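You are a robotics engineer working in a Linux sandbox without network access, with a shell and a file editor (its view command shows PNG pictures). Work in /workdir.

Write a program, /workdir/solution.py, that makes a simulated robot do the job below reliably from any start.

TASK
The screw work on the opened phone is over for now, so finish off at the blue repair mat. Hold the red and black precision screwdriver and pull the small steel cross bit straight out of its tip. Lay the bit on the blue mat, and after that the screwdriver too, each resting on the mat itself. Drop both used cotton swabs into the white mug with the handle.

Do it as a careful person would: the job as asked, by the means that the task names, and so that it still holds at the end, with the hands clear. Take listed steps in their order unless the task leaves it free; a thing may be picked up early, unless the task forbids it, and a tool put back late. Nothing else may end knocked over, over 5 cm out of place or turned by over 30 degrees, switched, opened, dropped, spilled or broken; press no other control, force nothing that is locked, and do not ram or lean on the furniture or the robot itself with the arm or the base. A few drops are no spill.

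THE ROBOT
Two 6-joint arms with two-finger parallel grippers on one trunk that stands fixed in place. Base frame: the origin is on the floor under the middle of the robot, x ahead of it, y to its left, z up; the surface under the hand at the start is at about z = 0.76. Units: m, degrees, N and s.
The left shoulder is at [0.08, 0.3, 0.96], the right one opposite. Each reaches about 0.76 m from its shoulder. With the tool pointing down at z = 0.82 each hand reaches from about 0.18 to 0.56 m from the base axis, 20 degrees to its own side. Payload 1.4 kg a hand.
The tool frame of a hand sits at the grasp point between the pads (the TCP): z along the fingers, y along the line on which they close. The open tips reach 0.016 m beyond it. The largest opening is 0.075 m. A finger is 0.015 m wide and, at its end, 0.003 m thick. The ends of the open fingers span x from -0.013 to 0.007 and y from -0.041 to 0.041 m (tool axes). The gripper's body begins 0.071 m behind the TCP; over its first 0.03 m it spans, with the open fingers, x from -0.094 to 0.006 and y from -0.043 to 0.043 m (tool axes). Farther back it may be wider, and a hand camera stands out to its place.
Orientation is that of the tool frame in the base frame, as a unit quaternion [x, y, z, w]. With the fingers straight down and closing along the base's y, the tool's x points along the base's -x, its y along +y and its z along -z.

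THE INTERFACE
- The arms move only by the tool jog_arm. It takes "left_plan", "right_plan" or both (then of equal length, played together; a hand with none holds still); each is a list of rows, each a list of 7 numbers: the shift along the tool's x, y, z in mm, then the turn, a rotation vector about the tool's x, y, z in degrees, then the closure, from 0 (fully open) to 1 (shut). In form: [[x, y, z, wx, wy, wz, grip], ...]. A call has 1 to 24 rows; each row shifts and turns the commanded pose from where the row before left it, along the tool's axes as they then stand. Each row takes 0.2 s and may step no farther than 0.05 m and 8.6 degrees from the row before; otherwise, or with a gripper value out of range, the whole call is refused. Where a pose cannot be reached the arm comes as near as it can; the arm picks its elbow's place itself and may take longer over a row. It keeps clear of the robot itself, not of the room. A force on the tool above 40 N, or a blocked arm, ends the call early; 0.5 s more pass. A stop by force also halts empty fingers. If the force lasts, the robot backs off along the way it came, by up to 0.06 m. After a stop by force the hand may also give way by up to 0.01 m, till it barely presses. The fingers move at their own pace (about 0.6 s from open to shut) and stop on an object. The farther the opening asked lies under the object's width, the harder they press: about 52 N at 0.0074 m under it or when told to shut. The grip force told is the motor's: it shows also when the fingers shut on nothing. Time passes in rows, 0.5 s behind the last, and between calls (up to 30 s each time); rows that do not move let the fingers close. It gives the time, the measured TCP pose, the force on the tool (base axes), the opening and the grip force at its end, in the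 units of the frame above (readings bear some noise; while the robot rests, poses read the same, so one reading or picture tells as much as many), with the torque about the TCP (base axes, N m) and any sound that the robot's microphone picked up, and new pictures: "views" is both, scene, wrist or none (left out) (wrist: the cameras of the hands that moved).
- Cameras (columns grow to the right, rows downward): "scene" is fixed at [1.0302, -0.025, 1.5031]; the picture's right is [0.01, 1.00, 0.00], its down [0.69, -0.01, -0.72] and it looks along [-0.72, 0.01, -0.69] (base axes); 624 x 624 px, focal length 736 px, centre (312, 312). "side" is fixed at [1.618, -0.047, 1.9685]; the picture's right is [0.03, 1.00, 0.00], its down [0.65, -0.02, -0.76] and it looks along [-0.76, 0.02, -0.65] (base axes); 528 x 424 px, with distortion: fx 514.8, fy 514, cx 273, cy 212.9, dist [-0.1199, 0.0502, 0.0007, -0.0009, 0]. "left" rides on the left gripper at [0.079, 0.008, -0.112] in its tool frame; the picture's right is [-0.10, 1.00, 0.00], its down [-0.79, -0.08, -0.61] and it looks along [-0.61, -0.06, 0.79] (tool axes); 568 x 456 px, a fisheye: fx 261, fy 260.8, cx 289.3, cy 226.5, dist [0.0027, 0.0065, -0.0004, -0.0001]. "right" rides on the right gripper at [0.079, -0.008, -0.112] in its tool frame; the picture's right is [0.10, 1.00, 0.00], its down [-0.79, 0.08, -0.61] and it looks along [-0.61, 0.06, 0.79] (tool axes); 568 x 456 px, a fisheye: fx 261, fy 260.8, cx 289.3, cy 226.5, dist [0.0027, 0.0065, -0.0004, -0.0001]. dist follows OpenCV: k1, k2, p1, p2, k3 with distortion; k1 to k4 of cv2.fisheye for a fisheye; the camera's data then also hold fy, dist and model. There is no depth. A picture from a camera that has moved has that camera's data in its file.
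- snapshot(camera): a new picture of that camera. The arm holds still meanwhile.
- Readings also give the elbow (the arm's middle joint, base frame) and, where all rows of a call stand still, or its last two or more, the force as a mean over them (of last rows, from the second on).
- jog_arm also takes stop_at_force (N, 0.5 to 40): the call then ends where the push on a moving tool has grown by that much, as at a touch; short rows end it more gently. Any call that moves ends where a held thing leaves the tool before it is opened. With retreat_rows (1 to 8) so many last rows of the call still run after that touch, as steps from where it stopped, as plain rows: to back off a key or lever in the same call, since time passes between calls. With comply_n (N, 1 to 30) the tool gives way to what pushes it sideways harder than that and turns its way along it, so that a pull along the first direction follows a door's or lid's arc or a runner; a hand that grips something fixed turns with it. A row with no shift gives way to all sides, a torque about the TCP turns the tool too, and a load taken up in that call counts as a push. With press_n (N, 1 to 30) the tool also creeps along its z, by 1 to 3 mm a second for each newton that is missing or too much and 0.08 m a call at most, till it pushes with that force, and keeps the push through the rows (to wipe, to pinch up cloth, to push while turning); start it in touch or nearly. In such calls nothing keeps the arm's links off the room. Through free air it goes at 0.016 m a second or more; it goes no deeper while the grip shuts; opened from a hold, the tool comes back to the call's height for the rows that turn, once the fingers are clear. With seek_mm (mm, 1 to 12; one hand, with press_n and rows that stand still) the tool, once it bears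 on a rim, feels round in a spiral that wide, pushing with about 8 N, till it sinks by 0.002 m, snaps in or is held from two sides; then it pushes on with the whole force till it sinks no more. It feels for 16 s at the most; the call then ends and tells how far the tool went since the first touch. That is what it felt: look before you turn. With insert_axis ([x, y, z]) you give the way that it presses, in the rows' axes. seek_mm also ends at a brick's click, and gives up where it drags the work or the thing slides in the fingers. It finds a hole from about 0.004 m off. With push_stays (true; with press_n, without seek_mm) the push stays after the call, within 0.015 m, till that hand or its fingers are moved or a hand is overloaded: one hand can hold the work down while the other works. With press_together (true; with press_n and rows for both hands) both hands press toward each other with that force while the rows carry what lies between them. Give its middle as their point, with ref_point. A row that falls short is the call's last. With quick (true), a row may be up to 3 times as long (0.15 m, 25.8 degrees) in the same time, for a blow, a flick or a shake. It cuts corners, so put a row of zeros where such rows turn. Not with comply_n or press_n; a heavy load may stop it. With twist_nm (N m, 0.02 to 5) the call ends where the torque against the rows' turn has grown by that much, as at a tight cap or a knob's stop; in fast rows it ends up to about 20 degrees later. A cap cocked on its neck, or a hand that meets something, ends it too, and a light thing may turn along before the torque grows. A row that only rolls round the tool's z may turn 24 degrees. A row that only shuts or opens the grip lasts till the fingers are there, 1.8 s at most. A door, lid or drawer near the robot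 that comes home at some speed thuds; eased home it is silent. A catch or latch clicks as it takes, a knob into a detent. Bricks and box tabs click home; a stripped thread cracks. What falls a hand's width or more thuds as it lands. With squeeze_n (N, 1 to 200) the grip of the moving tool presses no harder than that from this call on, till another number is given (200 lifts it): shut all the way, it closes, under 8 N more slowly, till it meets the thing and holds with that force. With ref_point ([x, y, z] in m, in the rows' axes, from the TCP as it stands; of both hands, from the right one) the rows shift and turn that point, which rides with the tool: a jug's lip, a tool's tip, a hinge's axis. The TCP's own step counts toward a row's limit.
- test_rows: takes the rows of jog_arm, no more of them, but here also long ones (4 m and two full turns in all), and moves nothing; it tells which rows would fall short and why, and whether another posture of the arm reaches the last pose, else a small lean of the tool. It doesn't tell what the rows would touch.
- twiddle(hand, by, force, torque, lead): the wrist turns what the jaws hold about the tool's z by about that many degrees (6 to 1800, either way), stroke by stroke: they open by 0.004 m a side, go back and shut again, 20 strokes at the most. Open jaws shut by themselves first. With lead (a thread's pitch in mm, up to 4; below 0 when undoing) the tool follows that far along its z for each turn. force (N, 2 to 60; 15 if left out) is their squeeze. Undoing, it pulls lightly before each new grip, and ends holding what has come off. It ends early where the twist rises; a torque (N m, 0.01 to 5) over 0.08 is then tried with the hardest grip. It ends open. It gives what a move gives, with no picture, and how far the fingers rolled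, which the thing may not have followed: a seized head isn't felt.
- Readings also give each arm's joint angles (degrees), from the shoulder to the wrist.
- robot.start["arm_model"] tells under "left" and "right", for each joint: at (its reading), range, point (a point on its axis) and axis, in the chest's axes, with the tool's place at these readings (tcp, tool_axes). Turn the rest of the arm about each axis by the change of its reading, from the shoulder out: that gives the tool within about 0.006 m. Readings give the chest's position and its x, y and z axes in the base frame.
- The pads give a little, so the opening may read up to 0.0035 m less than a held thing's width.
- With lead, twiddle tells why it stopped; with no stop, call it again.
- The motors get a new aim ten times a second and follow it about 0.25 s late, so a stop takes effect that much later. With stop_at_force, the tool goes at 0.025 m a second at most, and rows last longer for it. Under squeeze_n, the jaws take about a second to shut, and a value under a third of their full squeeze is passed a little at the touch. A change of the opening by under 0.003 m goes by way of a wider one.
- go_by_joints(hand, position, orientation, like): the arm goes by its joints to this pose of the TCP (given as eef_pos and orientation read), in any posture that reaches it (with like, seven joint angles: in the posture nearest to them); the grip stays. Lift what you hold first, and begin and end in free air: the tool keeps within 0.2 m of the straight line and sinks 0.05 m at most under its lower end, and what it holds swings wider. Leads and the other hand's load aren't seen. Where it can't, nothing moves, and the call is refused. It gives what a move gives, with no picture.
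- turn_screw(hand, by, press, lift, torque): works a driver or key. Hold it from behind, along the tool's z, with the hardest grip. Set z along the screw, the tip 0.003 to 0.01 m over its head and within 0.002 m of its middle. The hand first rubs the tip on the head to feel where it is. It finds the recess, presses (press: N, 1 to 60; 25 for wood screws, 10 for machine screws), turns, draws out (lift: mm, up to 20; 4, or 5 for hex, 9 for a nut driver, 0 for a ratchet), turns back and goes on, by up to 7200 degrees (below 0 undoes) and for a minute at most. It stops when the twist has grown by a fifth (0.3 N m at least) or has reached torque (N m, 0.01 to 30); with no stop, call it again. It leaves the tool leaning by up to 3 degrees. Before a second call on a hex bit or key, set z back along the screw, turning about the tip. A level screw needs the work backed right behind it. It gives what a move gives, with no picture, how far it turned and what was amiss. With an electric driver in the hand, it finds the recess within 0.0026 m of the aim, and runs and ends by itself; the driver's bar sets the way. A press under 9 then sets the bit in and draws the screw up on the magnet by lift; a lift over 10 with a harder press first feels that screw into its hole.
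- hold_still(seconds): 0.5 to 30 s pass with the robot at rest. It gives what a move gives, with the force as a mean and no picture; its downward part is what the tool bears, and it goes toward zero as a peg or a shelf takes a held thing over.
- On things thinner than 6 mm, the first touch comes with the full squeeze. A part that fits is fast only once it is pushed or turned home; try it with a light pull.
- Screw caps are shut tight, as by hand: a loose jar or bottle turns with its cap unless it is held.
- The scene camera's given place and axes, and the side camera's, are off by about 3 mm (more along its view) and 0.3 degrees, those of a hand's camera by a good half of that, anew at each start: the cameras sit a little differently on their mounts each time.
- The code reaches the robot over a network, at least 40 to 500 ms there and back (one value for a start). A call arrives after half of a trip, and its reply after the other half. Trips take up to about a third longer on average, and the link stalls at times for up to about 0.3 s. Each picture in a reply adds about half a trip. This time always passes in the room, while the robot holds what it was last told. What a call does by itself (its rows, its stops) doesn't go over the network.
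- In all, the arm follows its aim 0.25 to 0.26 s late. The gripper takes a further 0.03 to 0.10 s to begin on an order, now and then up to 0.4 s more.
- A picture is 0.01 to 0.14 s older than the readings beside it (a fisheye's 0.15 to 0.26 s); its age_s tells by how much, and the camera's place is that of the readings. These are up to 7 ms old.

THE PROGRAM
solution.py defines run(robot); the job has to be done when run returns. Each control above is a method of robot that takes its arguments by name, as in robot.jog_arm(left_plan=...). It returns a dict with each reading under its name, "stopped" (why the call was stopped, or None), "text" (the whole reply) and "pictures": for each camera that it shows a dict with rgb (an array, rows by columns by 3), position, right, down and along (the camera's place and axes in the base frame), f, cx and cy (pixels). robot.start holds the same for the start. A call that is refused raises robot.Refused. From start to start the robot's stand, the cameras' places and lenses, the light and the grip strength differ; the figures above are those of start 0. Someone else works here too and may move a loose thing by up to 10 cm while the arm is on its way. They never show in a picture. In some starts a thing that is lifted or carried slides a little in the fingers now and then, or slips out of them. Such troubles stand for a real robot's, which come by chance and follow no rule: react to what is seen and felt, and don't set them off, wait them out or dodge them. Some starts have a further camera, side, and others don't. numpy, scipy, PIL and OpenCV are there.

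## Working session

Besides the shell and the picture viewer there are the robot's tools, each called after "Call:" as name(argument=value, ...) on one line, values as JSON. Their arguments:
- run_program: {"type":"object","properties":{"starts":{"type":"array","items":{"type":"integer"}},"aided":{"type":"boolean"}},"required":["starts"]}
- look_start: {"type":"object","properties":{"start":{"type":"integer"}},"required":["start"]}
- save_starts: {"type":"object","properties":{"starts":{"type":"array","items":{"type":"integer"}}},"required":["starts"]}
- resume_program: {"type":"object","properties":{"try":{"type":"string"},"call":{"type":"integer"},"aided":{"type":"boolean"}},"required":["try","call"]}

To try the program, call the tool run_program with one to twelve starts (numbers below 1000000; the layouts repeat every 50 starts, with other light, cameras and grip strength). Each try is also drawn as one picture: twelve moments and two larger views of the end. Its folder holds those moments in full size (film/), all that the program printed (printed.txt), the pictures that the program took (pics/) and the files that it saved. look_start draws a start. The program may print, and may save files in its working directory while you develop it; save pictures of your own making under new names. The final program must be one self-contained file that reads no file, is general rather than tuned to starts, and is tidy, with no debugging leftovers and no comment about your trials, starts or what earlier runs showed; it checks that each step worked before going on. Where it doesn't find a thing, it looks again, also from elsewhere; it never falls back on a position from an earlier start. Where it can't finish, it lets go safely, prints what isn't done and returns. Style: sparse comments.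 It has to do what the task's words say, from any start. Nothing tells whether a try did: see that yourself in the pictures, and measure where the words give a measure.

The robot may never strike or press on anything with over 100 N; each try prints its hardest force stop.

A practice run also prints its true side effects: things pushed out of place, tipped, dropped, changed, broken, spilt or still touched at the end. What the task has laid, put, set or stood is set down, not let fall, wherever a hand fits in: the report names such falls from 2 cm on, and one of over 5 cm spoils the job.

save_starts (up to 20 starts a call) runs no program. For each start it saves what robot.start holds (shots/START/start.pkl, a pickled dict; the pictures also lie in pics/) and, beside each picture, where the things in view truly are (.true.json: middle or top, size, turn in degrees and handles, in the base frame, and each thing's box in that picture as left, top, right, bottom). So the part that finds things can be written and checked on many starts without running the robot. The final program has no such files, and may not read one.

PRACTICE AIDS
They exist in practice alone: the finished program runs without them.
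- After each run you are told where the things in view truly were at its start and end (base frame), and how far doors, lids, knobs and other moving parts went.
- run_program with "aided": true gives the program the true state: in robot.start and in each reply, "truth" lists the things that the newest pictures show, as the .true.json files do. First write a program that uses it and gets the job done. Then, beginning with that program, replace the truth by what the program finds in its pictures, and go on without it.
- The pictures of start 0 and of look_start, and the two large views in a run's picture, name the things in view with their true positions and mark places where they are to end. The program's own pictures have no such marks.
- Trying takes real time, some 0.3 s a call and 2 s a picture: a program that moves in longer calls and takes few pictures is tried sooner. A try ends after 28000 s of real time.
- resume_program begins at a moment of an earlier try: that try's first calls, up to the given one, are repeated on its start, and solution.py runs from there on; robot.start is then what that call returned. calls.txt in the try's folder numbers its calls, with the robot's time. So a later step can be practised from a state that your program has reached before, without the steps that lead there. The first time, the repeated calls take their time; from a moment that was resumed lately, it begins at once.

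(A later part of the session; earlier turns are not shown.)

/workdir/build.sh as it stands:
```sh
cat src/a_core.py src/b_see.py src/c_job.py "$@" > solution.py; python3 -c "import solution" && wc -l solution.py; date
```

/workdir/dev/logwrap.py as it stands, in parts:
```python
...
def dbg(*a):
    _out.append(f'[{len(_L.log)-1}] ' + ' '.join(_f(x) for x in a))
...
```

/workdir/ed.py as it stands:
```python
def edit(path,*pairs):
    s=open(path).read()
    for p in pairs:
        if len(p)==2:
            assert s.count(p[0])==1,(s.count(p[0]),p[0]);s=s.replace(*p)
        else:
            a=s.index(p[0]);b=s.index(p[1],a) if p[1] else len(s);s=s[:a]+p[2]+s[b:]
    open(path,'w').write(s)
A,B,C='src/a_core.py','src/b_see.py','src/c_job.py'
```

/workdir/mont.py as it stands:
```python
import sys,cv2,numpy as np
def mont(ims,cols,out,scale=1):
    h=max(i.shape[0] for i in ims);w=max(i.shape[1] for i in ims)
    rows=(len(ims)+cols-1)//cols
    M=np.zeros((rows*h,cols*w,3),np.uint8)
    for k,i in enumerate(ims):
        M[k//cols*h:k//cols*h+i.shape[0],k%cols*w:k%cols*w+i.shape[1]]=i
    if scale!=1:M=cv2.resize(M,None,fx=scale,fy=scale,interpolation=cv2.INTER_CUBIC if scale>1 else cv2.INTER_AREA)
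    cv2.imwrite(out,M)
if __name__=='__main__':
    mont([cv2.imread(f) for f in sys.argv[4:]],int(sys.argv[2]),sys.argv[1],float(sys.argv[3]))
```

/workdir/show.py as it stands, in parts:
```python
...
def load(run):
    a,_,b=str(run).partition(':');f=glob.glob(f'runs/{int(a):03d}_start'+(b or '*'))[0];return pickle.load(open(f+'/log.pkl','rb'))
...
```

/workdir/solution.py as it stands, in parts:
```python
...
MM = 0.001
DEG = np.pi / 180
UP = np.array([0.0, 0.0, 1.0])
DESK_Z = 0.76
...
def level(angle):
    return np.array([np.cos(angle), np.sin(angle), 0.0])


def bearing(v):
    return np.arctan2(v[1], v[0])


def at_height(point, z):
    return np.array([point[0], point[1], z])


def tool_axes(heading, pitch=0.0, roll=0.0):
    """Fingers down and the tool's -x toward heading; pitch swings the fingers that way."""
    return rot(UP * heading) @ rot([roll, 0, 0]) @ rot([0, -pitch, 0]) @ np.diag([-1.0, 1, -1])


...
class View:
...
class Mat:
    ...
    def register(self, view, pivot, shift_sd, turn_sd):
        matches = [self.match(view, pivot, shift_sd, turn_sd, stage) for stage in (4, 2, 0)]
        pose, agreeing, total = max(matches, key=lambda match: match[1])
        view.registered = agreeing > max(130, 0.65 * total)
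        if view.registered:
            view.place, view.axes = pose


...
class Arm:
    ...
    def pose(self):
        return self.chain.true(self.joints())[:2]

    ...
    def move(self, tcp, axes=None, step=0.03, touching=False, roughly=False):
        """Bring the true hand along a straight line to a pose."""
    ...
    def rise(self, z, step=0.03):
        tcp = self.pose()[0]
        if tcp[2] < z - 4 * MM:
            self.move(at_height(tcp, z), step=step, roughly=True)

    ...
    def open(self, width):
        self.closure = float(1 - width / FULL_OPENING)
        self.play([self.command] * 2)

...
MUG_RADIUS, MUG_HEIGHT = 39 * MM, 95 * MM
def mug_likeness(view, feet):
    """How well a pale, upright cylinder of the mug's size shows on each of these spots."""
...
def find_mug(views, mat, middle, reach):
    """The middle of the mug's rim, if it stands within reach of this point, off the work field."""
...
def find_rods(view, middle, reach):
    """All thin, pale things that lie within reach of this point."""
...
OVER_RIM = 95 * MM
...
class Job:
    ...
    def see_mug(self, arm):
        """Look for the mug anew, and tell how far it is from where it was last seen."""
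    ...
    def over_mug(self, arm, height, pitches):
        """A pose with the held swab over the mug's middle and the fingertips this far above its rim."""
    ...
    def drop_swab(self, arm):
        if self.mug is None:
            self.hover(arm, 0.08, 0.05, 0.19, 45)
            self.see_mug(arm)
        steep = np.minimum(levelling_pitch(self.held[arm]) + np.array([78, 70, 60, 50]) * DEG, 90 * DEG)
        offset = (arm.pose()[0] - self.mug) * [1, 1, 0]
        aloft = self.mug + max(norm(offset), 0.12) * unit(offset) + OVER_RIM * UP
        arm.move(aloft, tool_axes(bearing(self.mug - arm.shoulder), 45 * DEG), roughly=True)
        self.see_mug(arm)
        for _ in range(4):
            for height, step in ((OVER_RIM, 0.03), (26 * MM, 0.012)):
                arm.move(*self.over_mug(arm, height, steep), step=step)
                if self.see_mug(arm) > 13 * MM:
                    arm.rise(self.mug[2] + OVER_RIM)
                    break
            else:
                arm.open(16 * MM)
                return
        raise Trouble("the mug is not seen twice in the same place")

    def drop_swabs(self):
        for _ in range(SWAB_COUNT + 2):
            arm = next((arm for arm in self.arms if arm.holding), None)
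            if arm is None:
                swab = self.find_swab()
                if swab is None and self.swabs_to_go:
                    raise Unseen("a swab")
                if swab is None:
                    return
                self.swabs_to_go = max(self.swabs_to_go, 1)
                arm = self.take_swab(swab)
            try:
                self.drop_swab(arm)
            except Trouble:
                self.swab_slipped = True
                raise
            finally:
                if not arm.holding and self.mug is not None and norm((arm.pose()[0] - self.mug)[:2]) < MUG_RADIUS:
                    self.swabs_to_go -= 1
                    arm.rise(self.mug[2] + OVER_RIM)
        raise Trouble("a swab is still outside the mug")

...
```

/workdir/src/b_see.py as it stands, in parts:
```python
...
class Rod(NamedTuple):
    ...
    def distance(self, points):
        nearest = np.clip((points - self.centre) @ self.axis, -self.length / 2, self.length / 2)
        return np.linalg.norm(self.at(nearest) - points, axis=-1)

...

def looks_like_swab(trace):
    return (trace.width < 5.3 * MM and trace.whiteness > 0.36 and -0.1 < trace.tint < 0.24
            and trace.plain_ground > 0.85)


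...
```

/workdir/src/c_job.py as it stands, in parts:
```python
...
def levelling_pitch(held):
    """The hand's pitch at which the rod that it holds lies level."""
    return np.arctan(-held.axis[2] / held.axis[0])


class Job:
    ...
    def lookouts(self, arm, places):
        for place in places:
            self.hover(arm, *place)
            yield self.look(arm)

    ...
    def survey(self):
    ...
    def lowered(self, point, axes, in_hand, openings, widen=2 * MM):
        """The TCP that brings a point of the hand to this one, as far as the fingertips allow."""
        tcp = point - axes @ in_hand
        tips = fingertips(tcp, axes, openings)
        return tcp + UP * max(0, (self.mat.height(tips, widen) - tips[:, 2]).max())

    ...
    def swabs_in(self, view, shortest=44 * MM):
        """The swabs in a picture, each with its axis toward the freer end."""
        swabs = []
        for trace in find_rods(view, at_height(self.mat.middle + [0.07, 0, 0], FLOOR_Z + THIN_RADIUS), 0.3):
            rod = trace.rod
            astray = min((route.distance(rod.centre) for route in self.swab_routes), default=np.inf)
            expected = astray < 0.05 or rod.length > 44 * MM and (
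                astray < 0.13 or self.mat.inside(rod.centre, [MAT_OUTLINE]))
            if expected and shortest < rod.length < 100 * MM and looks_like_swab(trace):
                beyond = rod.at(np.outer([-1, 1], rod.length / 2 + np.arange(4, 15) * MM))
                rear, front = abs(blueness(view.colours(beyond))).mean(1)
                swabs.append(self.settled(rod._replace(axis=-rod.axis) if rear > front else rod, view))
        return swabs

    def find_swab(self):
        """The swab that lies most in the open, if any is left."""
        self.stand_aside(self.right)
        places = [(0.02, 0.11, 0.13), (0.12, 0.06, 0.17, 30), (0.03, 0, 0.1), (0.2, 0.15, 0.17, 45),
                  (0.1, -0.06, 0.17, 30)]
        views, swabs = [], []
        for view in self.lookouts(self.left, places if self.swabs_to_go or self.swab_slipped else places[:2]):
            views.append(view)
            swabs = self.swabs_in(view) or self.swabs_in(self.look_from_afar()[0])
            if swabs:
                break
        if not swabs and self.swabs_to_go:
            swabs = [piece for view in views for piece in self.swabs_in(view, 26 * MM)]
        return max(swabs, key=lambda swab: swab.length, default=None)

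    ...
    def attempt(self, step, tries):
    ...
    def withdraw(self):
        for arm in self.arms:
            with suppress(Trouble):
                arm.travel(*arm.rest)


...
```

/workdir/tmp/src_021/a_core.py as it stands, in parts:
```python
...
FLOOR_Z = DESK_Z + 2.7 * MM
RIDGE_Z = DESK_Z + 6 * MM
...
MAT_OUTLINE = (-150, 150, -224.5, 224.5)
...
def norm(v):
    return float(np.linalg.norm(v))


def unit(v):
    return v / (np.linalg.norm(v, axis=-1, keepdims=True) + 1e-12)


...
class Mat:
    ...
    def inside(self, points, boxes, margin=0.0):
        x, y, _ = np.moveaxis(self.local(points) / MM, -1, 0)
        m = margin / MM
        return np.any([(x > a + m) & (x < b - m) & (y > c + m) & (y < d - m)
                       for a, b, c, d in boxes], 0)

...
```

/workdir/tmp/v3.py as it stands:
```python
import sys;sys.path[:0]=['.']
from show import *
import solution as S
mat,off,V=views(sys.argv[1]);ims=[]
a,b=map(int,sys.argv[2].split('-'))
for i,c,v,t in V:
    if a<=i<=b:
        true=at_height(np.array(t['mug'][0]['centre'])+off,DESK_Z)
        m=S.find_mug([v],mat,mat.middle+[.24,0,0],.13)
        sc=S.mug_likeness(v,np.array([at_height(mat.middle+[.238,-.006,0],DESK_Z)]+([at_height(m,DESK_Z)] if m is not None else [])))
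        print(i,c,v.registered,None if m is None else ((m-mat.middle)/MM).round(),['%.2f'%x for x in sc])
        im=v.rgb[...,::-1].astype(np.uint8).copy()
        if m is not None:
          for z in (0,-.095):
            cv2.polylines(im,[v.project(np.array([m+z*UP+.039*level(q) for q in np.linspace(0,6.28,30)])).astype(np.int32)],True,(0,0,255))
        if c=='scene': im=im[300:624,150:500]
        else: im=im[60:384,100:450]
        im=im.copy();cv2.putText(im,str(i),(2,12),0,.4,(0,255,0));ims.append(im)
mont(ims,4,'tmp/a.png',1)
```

View /workdir/tmp/a.png

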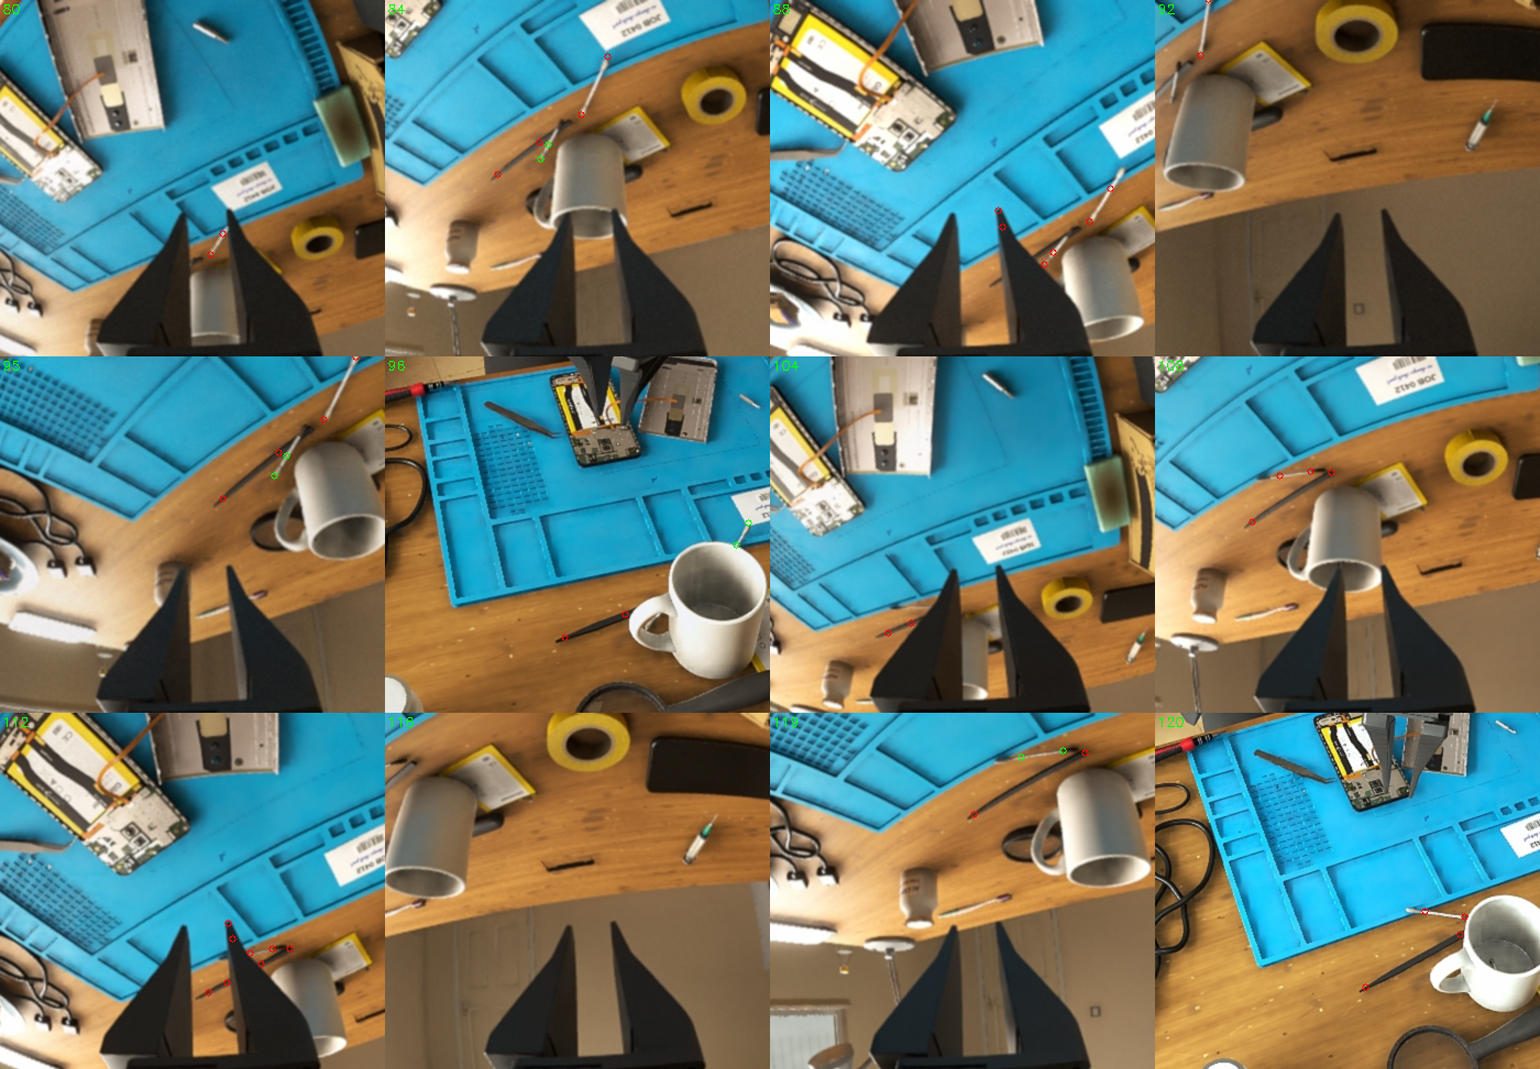

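```bash
cd /workdir && cat > tmp/v5.py <<'E'
import sys;sys.path[:0]=['.']
from show import *
import solution as S, re
from multiprocessing import Pool
def f(d):
    run='%d:%s'%(int(d[5:8]),d.split('start')[1]); out=[]
    txt=open(d+'/dbg.txt').read()
    last=[int(x) for x in re.findall(r'\[(\d+)\] (?:DROP_SWAB |TESTSLIP)',txt)][-1]
    log,kept=load(run);K={c:o for c,n,o in kept if n=='view'}
    m=re.search(r'SURVEY \[(.*?)\] (\S+)',txt);mat=Mat(np.array(eval(m[1])),float(m[2])*DEG);n=0
    for i in range(last,len(log)):
        if i in K and 'left' in log[i][2]['pictures']:
            v=View(log[i][2]['pictures']['left']);v.place,v.axes=K[i][1:3];n+=1
            for tr in S.find_rods(v,at_height(mat.middle+[.07,0,0],S.FLOOR_Z+S.THIN_RADIUS),.3):
                p=(tr.rod.centre-mat.middle)/MM
                if -30<p[0]<300 and -80<p[1]<120 and tr.rod.length>.024 and tr.width<.0056 and tr.whiteness>.28 and tr.plain_ground>.55 and -.15<tr.tint<.3:
                    out.append('%s %d %s L%d w%.1f wh%.2f ti%.2f pg%.2f'%(run,i,p[:2].round(),tr.rod.length/MM,tr.width/MM,*tr[2:]))
    return n,out
with Pool(2) as p:
    R=p.map(f,sorted(glob.glob('runs/02[24]_*')+glob.glob('runs/015_*')))
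print(sum(r[0] for r in R));print('\n'.join(sum((r[1] for r in R),[])))
E
time python3 tmp/v5.py
```

```text
70
22:100 130 [ 43. -52.] L33 w3.5 wh0.42 ti0.12 pg1.00
24:117 80 [167.  37.] L43 w5.0 wh0.63 ti0.13 pg0.81
24:117 84 [158.  48.] L73 w3.5 wh0.75 ti0.09 pg0.81
24:117 84 [204. -47.] L27 w4.0 wh0.42 ti0.14 pg1.00
24:117 88 [167.  37.] L45 w4.5 wh0.78 ti0.10 pg0.82
24:117 92 [159.  48.] L61 w3.0 wh0.66 ti0.08 pg0.74
24:117 95 [160.  46.] L69 w3.5 wh0.89 ti0.07 pg0.78
24:117 95 [204. -47.] L29 w4.5 wh0.63 ti0.12 pg1.00
24:119 108 [164. -25.] L33 w4.5 wh0.34 ti0.17 pg1.00
24:119 119 [164. -26.] L37 w3.5 wh0.39 ti0.16 pg1.00
real	0m45.779s
user	1m24.284s
sys	0m3.671s
```

```bash
cd /workdir && cat > tmp/e4.py <<'E'
import sys;sys.path[:0]=['.']
from ed import *
edit(B,
("""def looks_like_swab(trace):
    return (trace.width < 5.3 * MM and trace.whiteness > 0.36 and -0.1 < trace.tint < 0.24
            and trace.plain_ground > 0.85)
""","""def looks_like_swab(trace, expected):
    whiteness, plain_ground = (0.3, 0.65) if expected else (0.36, 0.85)
    return (trace.width < 5.3 * MM and -0.1 < trace.tint < 0.24
            and trace.whiteness > whiteness and trace.plain_ground > plain_ground)
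"""))
edit(C,
("""            expected = astray < 0.05 or rod.length > 44 * MM and (
                astray < 0.13 or self.mat.inside(rod.centre, [MAT_OUTLINE]))
            if expected and shortest < rod.length < 100 * MM and looks_like_swab(trace):
""","""            if rod.length > 44 * MM:
                possible = astray < 0.13 or self.mat.inside(rod.centre, [MAT_OUTLINE])
            else:
                possible = astray < 0.05 and not (self.bit and self.bit.distance(rod.centre) < 15 * MM)
            if possible and shortest < rod.length < 100 * MM and looks_like_swab(trace, astray < 0.05):
"""),
("""        views, swabs = [], []
        for view in self.lookouts(self.left, places if self.swabs_to_go or self.swab_slipped else places[:2]):
""","""        views, swabs, in_doubt = [], [], self.swabs_to_go or self.swab_slipped
        for view in self.lookouts(self.left, places if in_doubt else places[:2]):
"""),
("        if not swabs and self.swabs_to_go:\n","        if not swabs and in_doubt:\n"))
E
python3 tmp/e4.py; cat dev/t_swab0.py; cat > dev/t_swab1.py <<'E'

def _run(robot):
    job = Job(robot); job.fixed.pop('side', None)
    job.left.open(0.03); job.survey()
    c = job.mat.middle + [0.03, 0.03, 0]; goal = at_height(job.mug, FLOOR_Z)
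    job.swab_routes.append(Rod((c + goal) / 2, unit(goal - c), norm(goal - c)))
    job.swabs_to_go, job.swab_slipped = 0, True
    print(job.attempt(job.drop_swabs, 8), job.swabs_to_go)
    job.withdraw()
E
sh build.sh dev/logwrap.py dev/t_swab1.py dev/resume.py
```

```text
def _run(robot):
    job = Job(robot); job.fixed.pop('side', None)
    for arm in job.arms:
        arm.rest = np.array([0.33, 0.3 * arm.side, 0.945]), tool_axes(0)
    job.survey()
    print(job.attempt(job.drop_swabs, 8), job.swabs_to_go)
    job.withdraw()
1492 solution.py
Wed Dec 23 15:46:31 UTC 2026
```

Call:
resume_program(try="024_start117", call=80, aided=true)

```text
start 117: the program ran to its end; ended at 540 s after 234 calls; force stops 0; side effects: none; picture: runs/025_start117/film.png
truly, at the start (base frame, m): precision screwdriver middle [0.227, -0.216, 0.772], turned 10.0 degrees; silicone repair mat middle [0.368, 0.028, 0.763], turned -90.0 degrees; used cotton swab middle [0.409, 0.037, 0.765], turned -69.0 degrees; mug middle [0.608, 0.004, 0.808], turned -90.0 degrees; used cotton swab middle [0.37, 0.099, 0.765], turned 147.0 degrees; plastic spacer frame middle [0.345, 0.338, 0.857], turned -100.0 degrees; foam pad case lid middle [0.328, 0.345, 0.851], turned to -0.0 degrees (shut 0.0, open 170.0); pry pick case lid middle [0.332, 0.361, 0.873], turned to -0.0 degrees (shut 0.0, open 170.0); pry pick case middle [0.332, 0.361, 0.862], turned -109.0 degrees; solder paste box middle [0.437, 0.351, 0.815], turned -81.0 degrees; black foam pad middle [0.328, 0.345, 0.837], turned -109.0 degrees; foam pad case middle [0.328, 0.345, 0.84], turned -109.0 degrees; pry pick middle [0.362, 0.389, 0.855], turned -10.0 degrees; pry pick middle [0.31, 0.348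, 0.855], turned -80.0 degrees; pry pick middle [0.315, 0.387, 0.855], turned 60.0 degrees; black extension lead middle [0.401, -0.278, 0.765]
truly, at the end (base frame, m): precision screwdriver middle [0.227, -0.216, 0.772], turned 10.0 degrees; silicone repair mat middle [0.368, 0.028, 0.763], turned -90.0 degrees; used cotton swab middle [0.562, 0.002, 0.765], turned -56.0 degrees; mug middle [0.608, 0.004, 0.808], turned -90.0 degrees; used cotton swab middle [0.611, 0.014, 0.796], turned -29.0 degrees; star bit middle [0.328, 0.18, 0.765], turned 117.0 degrees; job slip middle [0.474, 0.136, 0.764], its own corners [[0.453, 0.165, 0.763], [0.456, 0.105, 0.763], [0.496, 0.107, 0.763], [0.493, 0.167, 0.763]], 100% lying open; sensor ribbon middle [0.312, 0.045, 0.775]; top left screw middle [0.376, 0.028, 0.768], turned -90.0 degrees; back cover middle [0.299, 0.105, 0.766], turned 63.0 degrees; battery bracket middle [0.338, 0.021, 0.77], turned -90.0 degrees; shield screw middle [0.361, 0.011, 0.768], turned -90.0 degrees; scouring pad middle [0.449, 0.245, 0.77]; plastic spacer frame middle [0.345, 0.338, 0.857], turned -100.0 degrees; flex bracket screw middle [0.338, -0.01, 0.769], turned -90.0 degrees; flex bracket middle [0.336, -0.012, 0.77], turned -90.0 degrees
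truly, parts that move: foam pad case lid turns from 0 (shut) to 170 (open) degrees: -0 at the start, -0 to -0 on the way, -0 at the end; pry pick case lid turns from 0 (shut) to 170 (open) degrees: -0 at the start, -0 to -0 on the way, -0 at the end; multimeter box lid turns from 0 (shut) to 150 (open) degrees: -0 at the start, -0 to -0 on the way, -0 at the end; tweezer leaf turns from 3 (shut) to 0 (open) degrees: 3.2 at the start, 3.2 to 3.2 on the way, 3.2 at the end; screwdriver swivel cap turns from 0 (shut) to 360 (open) degrees: 0 at the start, 0 to 0 on the way, 0 at the end; new battery plug turns from 0 (shut) to 80 (open) degrees: 80 at the start, 80 to 80 on the way, 80 at the end; battery plug turns from 0 (shut) to 80 (open) degrees: -0 at the start, -0 to -0 on the way, -0 at the end
drop_swabs: the mug is not seen twice in the same place
drop_swabs: the mug is not seen twice in the same place
drop_swabs: the mug is not seen twice in the same place
drop_swabs: the right hand has no clear way there
drop_swabs: the right hand has no clear way there
drop_swabs: the right hand has no clear way there
drop_swabs: the right hand has no clear way there
drop_swabs: the right hand has no clear way there
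False 1
```

Call:
resume_program(try="024_start119", call=104, aided=true)

```text
start 119: the program ran to its end; ended at 328 s after 82 calls; force stops 0; side effects: none; picture: runs/026_start119/film.png
truly, at the start (base frame, m): precision screwdriver middle [0.277, -0.166, 0.772], turned 10.0 degrees; silicone repair mat middle [0.418, 0.078, 0.763], turned -90.0 degrees; used cotton swab middle [0.459, 0.087, 0.765], turned -69.0 degrees; mug middle [0.658, 0.054, 0.808], turned -90.0 degrees; used cotton swab middle [0.42, 0.149, 0.765], turned 147.0 degrees; plastic spacer frame middle [0.395, 0.388, 0.857], turned -100.0 degrees; foam pad case lid middle [0.378, 0.395, 0.851], turned to -0.0 degrees (shut 0.0, open 170.0); pry pick middle [0.36, 0.398, 0.855], turned -80.0 degrees; black foam pad middle [0.378, 0.395, 0.837], turned -109.0 degrees; foam pad case middle [0.378, 0.395, 0.84], turned -109.0 degrees; wrapper scrap middle [0.439, -0.35, 0.791], turned -131.0 degrees; pry pick case lid middle [0.382, 0.411, 0.873], turned to -0.0 degrees (shut 0.0, open 170.0); cracker middle [0.421, -0.365, 0.789], turned -133.0 degrees; pry pick case middle [0.382, 0.411, 0.862], turned -109.0 degrees; cracker middle [0.42, -0.362, 0.784], turned -129.0 degrees; cracker middle [0.42, -0.36, 0.78], turned -131.0 degrees
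truly, at the end (base frame, m): precision screwdriver middle [0.277, -0.166, 0.772], turned 10.0 degrees; silicone repair mat middle [0.418, 0.078, 0.763], turned -90.0 degrees; used cotton swab middle [0.657, 0.076, 0.786], turned -147.0 degrees; mug middle [0.658, 0.054, 0.808], turned -90.0 degrees; star bit middle [0.378, 0.23, 0.765], turned 117.0 degrees; job slip middle [0.525, 0.186, 0.764], its own corners [[0.503, 0.215, 0.763], [0.507, 0.155, 0.763], [0.547, 0.157, 0.763], [0.543, 0.217, 0.763]], 100% lying open; back cover middle [0.349, 0.152, 0.766], turned 61.0 degrees; scouring pad middle [0.499, 0.294, 0.77]; sensor ribbon middle [0.362, 0.092, 0.775]; plastic spacer frame middle [0.395, 0.388, 0.857], turned -100.0 degrees; foam pad case lid middle [0.378, 0.395, 0.851], turned to -0.0 degrees (shut 0.0, open 170.0); pry pick case lid middle [0.382, 0.411, 0.873], turned to -0.0 degrees (shut 0.0, open 170.0); pry pick middle [0.36, 0.398, 0.855], turned -80.0 degrees; black foam pad middle [0.378, 0.395, 0.837], turned -109.0 degrees; foam pad case middle [0.378, 0.395, 0.84], turned -109.0 degrees; pry pick case middle [0.382, 0.411, 0.862], turned -109.0 degrees
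truly, parts that move: foam pad case lid turns from 0 (shut) to 170 (open) degrees: -0 at the start, -0 to -0 on the way, -0 at the end; pry pick case lid turns from 0 (shut) to 170 (open) degrees: -0 at the start, -0 to -0 on the way, -0 at the end; tweezer leaf turns from 3 (shut) to 0 (open) degrees: 3.2 at the start, 3.2 to 3.2 on the way, 3.2 at the end; screwdriver swivel cap turns from 0 (shut) to 360 (open) degrees: 0 at the start, 0 to 0 on the way, 0 at the end; battery plug turns from 0 (shut) to 80 (open) degrees: -0 at the start, -0 to -0 on the way, -0 at the end; multimeter box lid turns from 0 (shut) to 150 (open) degrees: -0 at the start, -0 to -0 on the way, -0 at the end
True 0
```

```bash
cd /workdir && for d in runs/025* runs/026*; do echo "== $d"; grep -E "SHUT|TESTSLIP|FIND_SWAB|MUG|SURVEY" $d/dbg.txt | sed -E 's/ 95.0\).*//' | cut -c1-62 | tr '\n' ' '; echo; done; python3 tmp/v3.py 25:117 25-62
```

```text
== runs/025_start117
[11] SURVEY [0.3656, 0.0327, 0.766] 359.4 mug (235.0 -6.0 [20] FIND_SWAB Rod((157.4 48.3 5.9) h-49 s-6 L73) [29] SHUT left 0.0035 22.8 [33] MUG (234.0 -6.0 [36] MUG (252.0 -34.0 [40] MUG (236.0 -8.0 [43] MUG (259.0 -37.0 [46] MUG (236.0 -12.0 [50] MUG (235.0 -11.0 [53] MUG (252.0 -34.0 [56] MUG (236.0 -10.0 [59] MUG (259.0 -37.0 [62] MUG (234.0 -10.0 [66] MUG (235.0 -11.0 [69] MUG (252.0 -34.0 [72] MUG (236.0 -12.0 [75] MUG (259.0 -37.0 [78] MUG (234.0 -10.0 [82] MUG (235.0 -7.0 [85] MUG (259.0 -37.0 [89] MUG (234.0 -10.0 [92] MUG (235.0 -11.0 [95] MUG (236.0 -8.0 [117] FIND_SWAB Rod((207.3 -48.6 2.3) h-58 s0 L29) [143] FIND_SWAB Rod((206.6 -48.0 2.3) h-58 s0 L29) [169] FIND_SWAB Rod((206.8 -47.9 2.3) h-58 s0 L29) [195] FIND_SWAB Rod((206.7 -48.0 2.3) h-58 s0 L30) [221] FIND_SWAB Rod((206.6 -48.0 2.3) h-58 s0 L29) 
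== runs/026_start119
[11] SURVEY [0.419, 0.077, 0.766] 360 mug (235.0 -8.0 [32] FIND_SWAB Rod((166.3 -26.8 2.3) h70 s0 L35) [43] SHUT right 0.0012 22.9 [47] MUG (240.0 -7.0 [50] MUG (234.0 -6.0 [53] MUG (241.0 -2.0 [75] FIND_SWAB None 
25 left True [115. -59.  89.] ['0.08', '0.59']
32 left True [229.  -4.  89.] ['0.71', '0.79']
33 scene True [236.  -7.  89.] ['0.57', '0.66']
35 left False [292. -72.  89.] ['0.27', '0.57']
36 scene True [236.  -7.  89.] ['0.57', '0.66']
39 left False None ['0.16']
40 scene True [236.  -7.  89.] ['0.55', '0.66']
42 left False None ['0.15']
43 scene True [236.  -7.  89.] ['0.57', '0.67']
45 left False None ['0.11']
46 scene True [236.  -7.  89.] ['0.54', '0.64']
49 left False None ['0.00']
50 scene True [236.  -7.  89.] ['0.57', '0.66']
52 left False None ['0.15']
53 scene True [236.  -7.  89.] ['0.57', '0.68']
55 left False None ['0.11']
56 scene True [236.  -7.  89.] ['0.55', '0.64']
58 left False None ['0.16']
59 scene True [236.  -7.  89.] ['0.57', '0.67']
61 left False None ['0.14']
62 scene True [236.  -7.  89.] ['0.54', '0.64']
```

View /workdir/tmp/a.png

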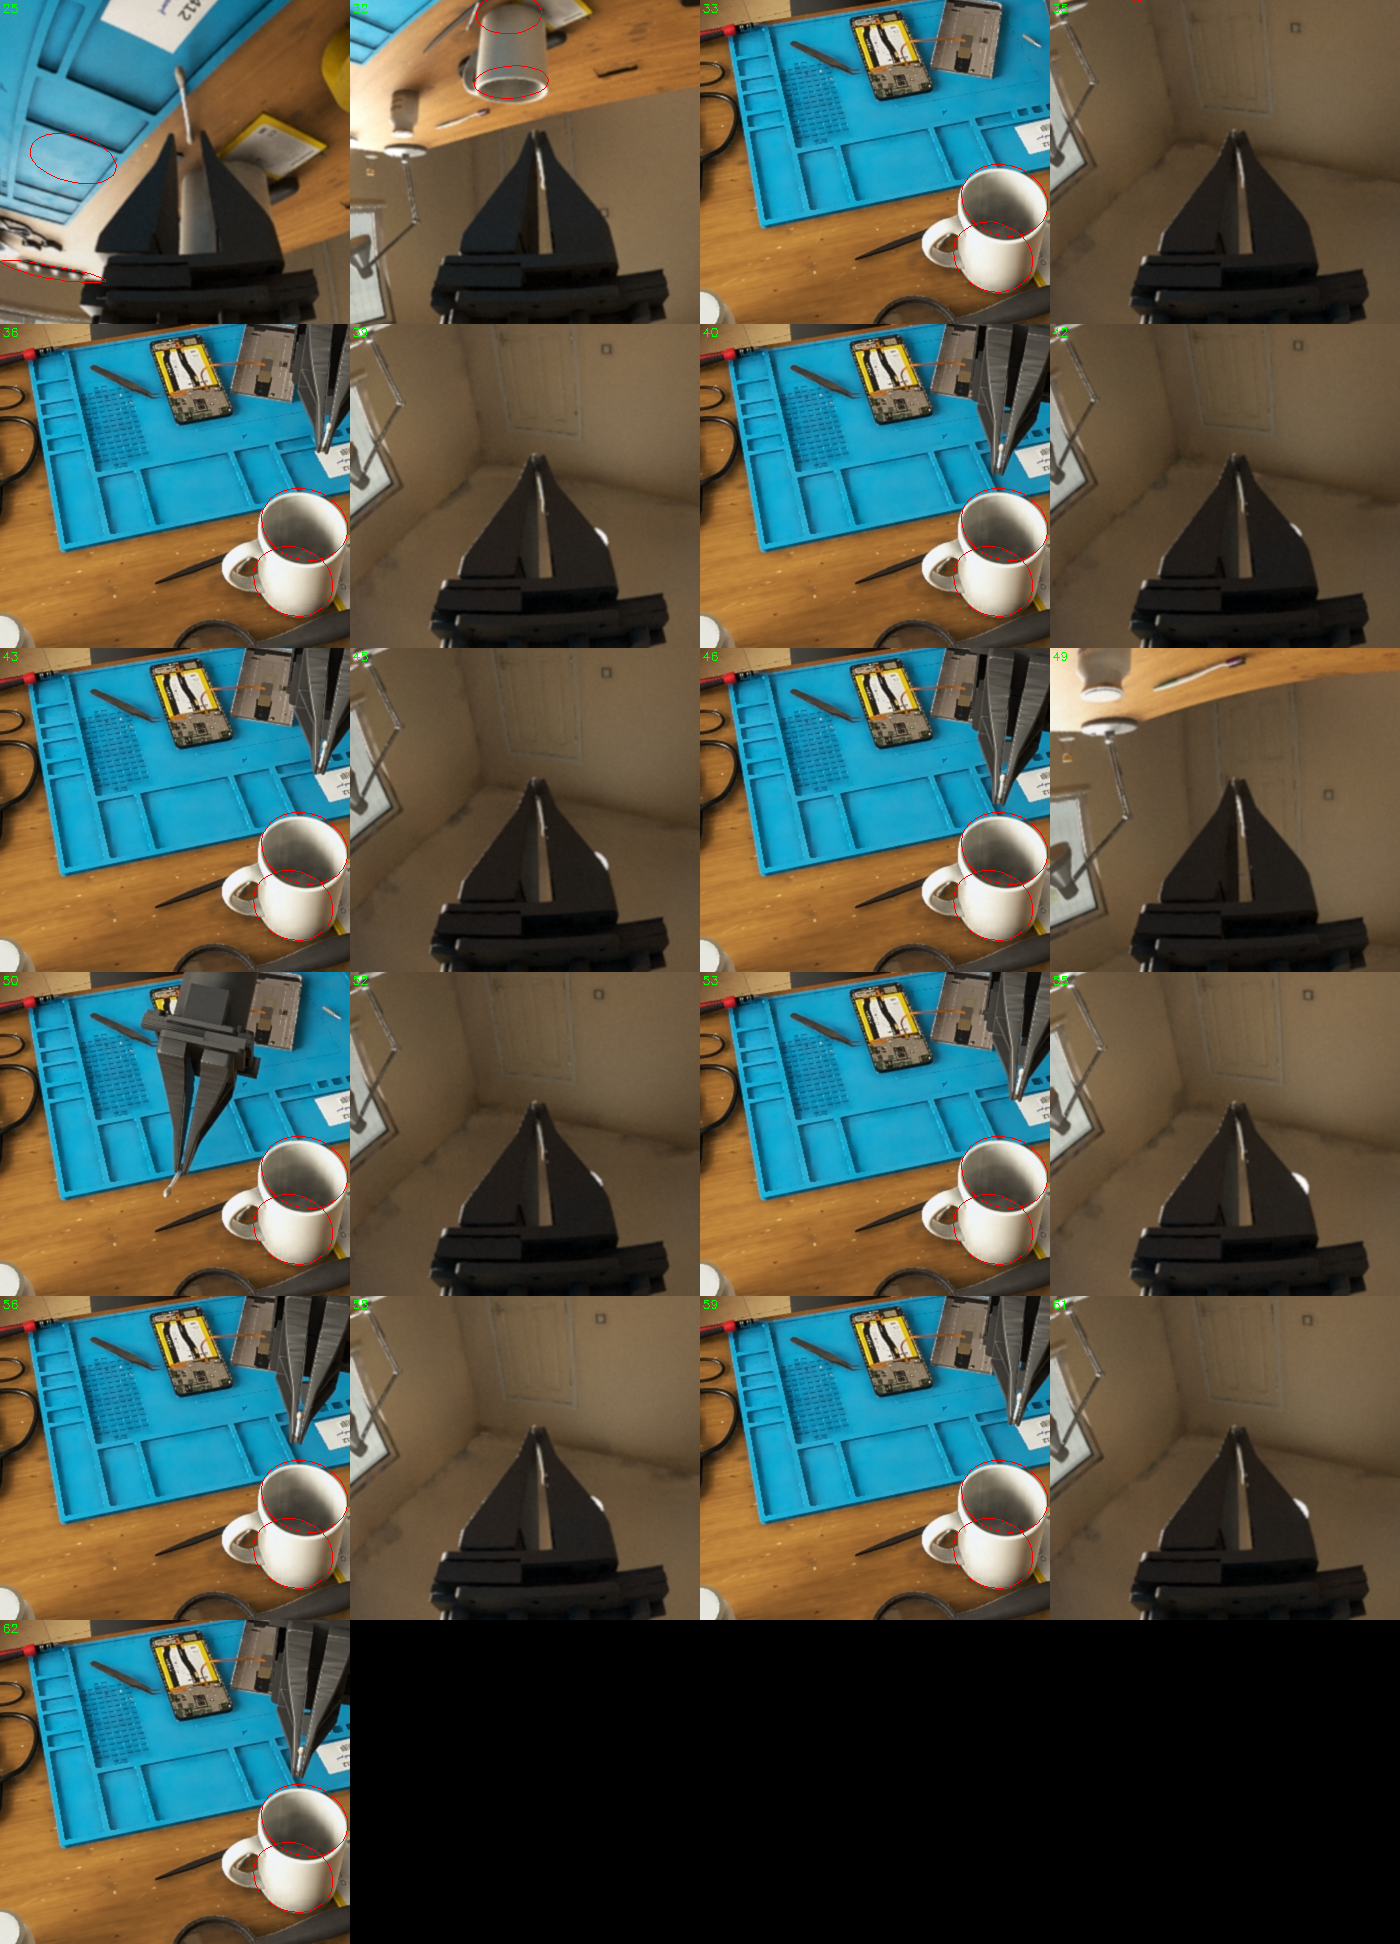

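```bash
cd /workdir && cat > tmp/v6.py <<'E'
import sys;sys.path[:0]=['.']
from show import *
import solution as S, re
from multiprocessing import Pool
def f(d):
    run='%d:%s'%(int(d[5:8]),d.split('start')[1]); out=[]
    txt=open(d+'/dbg.txt').read()
    calls=[int(x) for x in re.findall(r'\[(\d+)\] MUG',txt)][:3]
    log,kept=load(run);K={c:o for c,n,o in kept if n=='view'}
    m=re.search(r'SURVEY \[(.*?)\] (\S+)',txt);mat=Mat(np.array(eval(m[1])),float(m[2])*DEG)
    reg={}
    for c in ('scene','side'):
        v=View(log[0][2]['pictures'][c]);mat.register(v,mat.middle,.015,.02);reg[c]=v
    ref=mat.middle+[.238,-.006,0];res={}
    for j in calls:
      for i in (j-2,j-1,j):
        for c,p in log[i][2].get('pictures',{}).items():
            v=View(p)
            v.place,v.axes=K[i][1:3] if c=='left' else (reg[c].place,reg[c].axes)
            g=S.find_mug([v],mat,ref,.13)
            res.setdefault(c,[]).append('   -   ' if g is None else '%3d/%2d%s'%(norm((g-ref)[:2])/MM,100*S.mug_likeness(v,at_height(g,DESK_Z)[None])[0],'r' if c=='left' and K[i][5] else ' '))
    return '%-7s'%run+str((reg['scene'].place-mat.middle).round(1))+' | '.join(c[:2]+''.join(res.get(c,[])) for c in ('scene','left','side'))
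with Pool(2) as p:
    print('\n'.join(p.map(f,sorted(glob.glob('runs/022_*')+glob.glob('runs/01[015]_*')))))
E
time python3 tmp/v6.py
```

```text
10:12  [ 0.5 -0.2  0.9]sc  6/90   6/87   6/87  | le  9/73r   -     4/83  | si  2/93   0/92   2/86 
10:13  [0.5 0.1 0.8]sc  1/92   5/93   1/84  | le 19/68r   -     9/76  | si  6/83   6/83   6/76 
10:14  [ 0.5 -0.4  0.8]sc  4/88   2/85   3/82  | le  4/75r   -     4/65  | si 27/81  27/81  27/82 
10:5   [0.9 0.1 0.9]sc  2/88   2/88   2/87  | le  4/80r 96/52   2/67  | si 70/62  21/53  24/49 
10:6   [ 0.4 -0.4  0.9]sc  2/92   2/92   2/84  | le 17/84r   -     2/77  | si 20/70  20/69  27/61 
10:7   [0.5 0.1 0.8]sc  4/95   4/96   4/88  | le  5/71r 36/46   6/78  | si  2/89   1/89   3/84 
10:8   [ 0.9 -0.3  0.9]sc  5/82   5/83   5/78  | le  8/74r 17/50   4/72  | si 25/73   4/74  26/76 
10:9   [0.3 0.4 0.8]sc  9/82  11/85  17/78  | le 21/75r   -     7/75  | si  7/85   9/85   9/83 
11:13  [0.5 0.1 0.8]sc  1/92   4/92   1/86  | le 21/68r   -     4/78  | si  6/83   6/82   6/75 
11:15  [ 0.5 -0.1  0.8]sc  2/90   2/89   2/84  | le  8/83r 24/60   2/67  | si 25/77  25/76  23/70 
11:7   [0.5 0.1 0.8]sc  4/94   1/91   3/91  | le 12/78r   -     2/81  | si  1/90   1/90   1/85 
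11:9   [0.3 0.4 0.8]sc  5/84  11/82  17/80  | le 10/81r   -     4/70  | si  7/85   9/84   9/82 
15:27  [ 0.5 -0.4  0.8]sc  2/87   2/87   0/80  | le 19/74r 17/51   4/70  | si   -      -      -   
15:33  [0.6 0.1 0.7]sc  4/93   5/90   5/86  | le 13/64r   -     4/75  | si  6/81   6/82   6/76 
15:40  [ 0.6 -0.3  0.7]sc  6/79   4/79   6/78  | le  9/70r   -     4/76  | si  6/81   6/80  16/77 
15:41  [ 0.5 -0.3  0.8]sc  2/87   3/85   2/81  | le 19/75r 26/45   0/70  | si 23/78  28/77  23/76 
15:42  [ 0.5 -0.   0.8]sc  3/94   2/91   0/94  | le  9/68r   -     4/85  | si 10/68  10/66  15/59 
15:43  [0.7 0.1 0.6]sc  2/94   2/94   2/90  | le  8/70r   -     2/82  | si  6/80  11/80  11/78 
15:44  [0.4 0.5 0.7]sc 24/77  24/77  24/75  | le 17/77r   -     4/73  | si  4/93   4/89   4/86 
15:45  [ 0.5 -0.   0.8]sc  0/96   0/94   0/95  | le  8/77r 10/47   1/66  | si 10/69  11/68  11/68 
15:46  [ 0.5 -0.5  1.2]sc  2/92   2/95   2/91  | le 11/64r   -     3/78  | si  5/96   5/93   5/90 
15:47  [0.3 0.4 0.8]sc  8/89   7/84  25/87  | le  2/68r   -     2/83  | si  6/80   6/81   6/78 
15:48  [0.2 0.4 0.9]sc  4/74  14/74  25/61  | le  8/71r   -     4/83  | si  4/80   4/79   4/76 
15:49  [0.3 0.4 0.8]sc 12/93  11/94  11/83  | le  7/68r   -     4/78  | si  8/86   9/82   8/79 
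22:100 [ 0.9 -0.   0.9]sc  2/95   1/95   2/93  | le 18/73r 32/50   4/78  | si  9/83   9/83  10/82 
22:101 [0.4 0.4 0.8]sc   -      -      -    | le 18/76r   -     3/74  | si  4/90   4/90   4/89 
22:102 [ 0.4 -0.3  0.9]sc  2/87   3/87   2/83  | le 17/80r   -     2/81  | si  9/82   9/81  26/75 
22:103 [0.6 0.  0.7]sc  2/97   2/97   2/93  | le 16/72r   -     3/83  | si  6/79   6/80   6/75 
22:104 [ 0.6 -0.3  0.7]sc  2/75   2/75   2/75  | le 15/71r   -     6/82  | si  9/80   9/80  10/77 
22:105 [ 0.5 -0.1  0.9]sc  6/92   6/92   6/89  | le 15/73r   -     6/79  | si  9/89   8/89  10/61 
22:106 [ 0.6 -0.1  0.8]sc  2/95   1/95   2/95  | le  8/75r   -     3/75  | si 19/63  19/60  13/55 
22:107 [0.9 0.1 0.9]sc  5/96   5/97   5/92  | le  4/71r   -     6/89  | si  4/82   4/83   4/82 
real	0m7.854s
user	0m12.551s
sys	0m1.866s
```

```bash
cd /workdir && cat > tmp/e5.py <<'E'
import sys;sys.path[:0]=['.']
from ed import *
edit(C,
("""        offset = (arm.pose()[0] - self.mug) * [1, 1, 0]
        aloft = self.mug + max(norm(offset), 0.12) * unit(offset) + OVER_RIM * UP
        arm.move(aloft, tool_axes(bearing(self.mug - arm.shoulder), 45 * DEG), roughly=True)
        self.see_mug(arm)
        for _ in range(4):
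            for height, step in ((OVER_RIM, 0.03), (26 * MM, 0.012)):
                arm.move(*self.over_mug(arm, height, steep), step=step)
                if self.see_mug(arm) > 13 * MM:
                    arm.rise(self.mug[2] + OVER_RIM)
                    break
            else:
                arm.open(16 * MM)
                return
""","""        offset, heading = (arm.pose()[0] - self.mug) * [1, 1, 0], bearing(self.mug - arm.shoulder)
        if norm(offset) < 0.14:
            offset = 0.14 * unit(offset - MUG_RADIUS * level(heading))
        arm.move(self.mug + offset + OVER_RIM * UP, tool_axes(heading, 45 * DEG), roughly=True)
        self.see_mug(arm)
        for _ in range(4):
            arm.move(*self.over_mug(arm, OVER_RIM, steep))
            arm.move(*self.over_mug(arm, 26 * MM, steep), step=0.012)
            if self.see_mug(arm) < 12 * MM:
                arm.open(16 * MM)
                return
            arm.rise(self.mug[2] + OVER_RIM)
"""),
("""                if not arm.holding and self.mug is not None and norm((arm.pose()[0] - self.mug)[:2]) < MUG_RADIUS:
                    self.swabs_to_go -= 1
""","""                if self.mug is not None and norm((arm.pose()[0] - self.mug)[:2]) < MUG_RADIUS:
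                    self.swabs_to_go -= not arm.holding
"""))
E
python3 tmp/e5.py; sh build.sh dev/logwrap.py
cat > tmp/v7.py <<'E'
import sys;sys.path[:0]=['.']
from show import *
import solution as S, re
from multiprocessing import Pool
def f(d):
    run='%d:%s'%(int(d[5:8]),d.split('start')[1]); out=[]
    txt=open(d+'/dbg.txt').read()
    calls=[int(x) for x in re.findall(r'\[(\d+)\] MUG',txt)][:3]
    log,kept=load(run);K={c:o for c,n,o in kept if n=='view'}
    m=re.search(r'SURVEY \[(.*?)\] (\S+)',txt);mat=Mat(np.array(eval(m[1])),float(m[2])*DEG)
    reg={}
    for c in ('scene','side'):
        v=View(log[0][2]['pictures'][c]);mat.register(v,mat.middle,.015,.02);reg[c]=v
    ref=mat.middle+[.238,-.006,0];res=[]
    for j in calls[::2]:
      vs=[]
      for i in (j-2,j-1,j):
        for c,p in log[i][2].get('pictures',{}).items():
            v=View(p)
            v.place,v.axes=K[i][1:3] if c=='left' else (reg[c].place,reg[c].axes);vs.append(v)
      for k in (2,3):
        es=[]
        for dd in ((0,0),(.08,.003),(-.05,.06),(0,-.09)):
            g=S.find_mug(vs[:k],mat,ref+[*dd,0],.13);es.append(999 if g is None else int(norm((g-ref)[:2])/MM))
        res.append(max(es))
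    return run+str(res)
with Pool(2) as p:
    print(' '.join(p.map(f,sorted(glob.glob('runs/022_*')+glob.glob('runs/01[015]_*')))))
E
time python3 tmp/v7.py
```

```text
1470 solution.py
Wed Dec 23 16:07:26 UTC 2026
10:12[6, 3, 2, 2] 10:13[4, 1, 4, 3] 10:14[3, 3, 4, 4] 10:5[3, 3, 4, 4] 10:6[1, 2, 2, 2] 10:7[1, 2, 1, 1] 10:8[2, 1, 5, 1] 10:9[8, 7, 7, 7] 11:13[1, 3, 4, 2] 11:15[3, 3, 3, 3] 11:7[3, 3, 3, 1] 11:9[8, 4, 5, 5] 15:27[2, 2, 3, 3] 15:33[4, 3, 11, 11] 15:40[4, 5, 4, 5] 15:41[3, 3, 3, 1] 15:42[3, 4, 4, 1] 15:43[5, 5, 3, 3] 15:44[7, 6, 9, 6] 15:45[2, 5, 1, 1] 15:46[2, 3, 3, 3] 15:47[6, 5, 1, 1] 15:48[6, 3, 5, 3] 15:49[11, 11, 8, 6] 22:100[2, 2, 2, 2] 22:101[22, 4, 3, 4] 22:102[4, 4, 2, 3] 22:103[3, 3, 3, 3] 22:104[2, 5, 2, 4] 22:105[4, 5, 3, 3] 22:106[3, 4, 3, 4] 22:107[4, 3, 3, 3]
real	0m14.966s
user	0m27.682s
sys	0m1.309s
```

```bash
cd /workdir && cat > dev/t_moved.py <<'E'

_run0 = _run
def _run(robot):
    job = Job(robot); job.survey(); arm = job.right
    m = job.mat.middle
    k = int(np.argmin([norm(m[:2] - p) for p in ((.418, .028), (.468, .078), (.368, .028), (.368, .078), (.418, .078))]))
    stages = [[(-90, -165, 140)], [(-20, -145, 180)], [(-20, -145, 10)], [(105, -120, 160), (105, -110, 235)], [(-30, -145, 180), (105, -110, 270)]][k]
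    for x, y, h in stages:
        job.attempt(job.take_screwdriver, 3); held = job.held[arm]
        axes = tool_axes(h * DEG + np.pi * (held.axis[0] > 0), levelling_pitch(held))
        tcp = job.lowered(at_height(m + [x * MM, y * MM, 0], RIDGE_Z + 8 * MM), axes, held.centre, [0.016])
        arm.move(tcp + 0.03 * UP, axes, roughly=True); arm.move(tcp, axes, step=0.005, roughly=True); arm.open(0.024); arm.rise(0.84, 0.01)
    job.withdraw(); dbg('SCENARIO', k)
    st = dict(robot.start); st.update(robot.hold_still(seconds=0.5))
    st['pictures'] = {c: robot.snapshot(camera=c)['pictures'][c] for c in ('scene', 'left', 'right')}
    robot.start = st
    if k != 1: Job.drop_swabs = lambda self: None
    _run0(robot)
E
sh build.sh dev/logwrap.py dev/t_moved.py
```

```text
1488 solution.py
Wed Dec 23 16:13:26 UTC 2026
```

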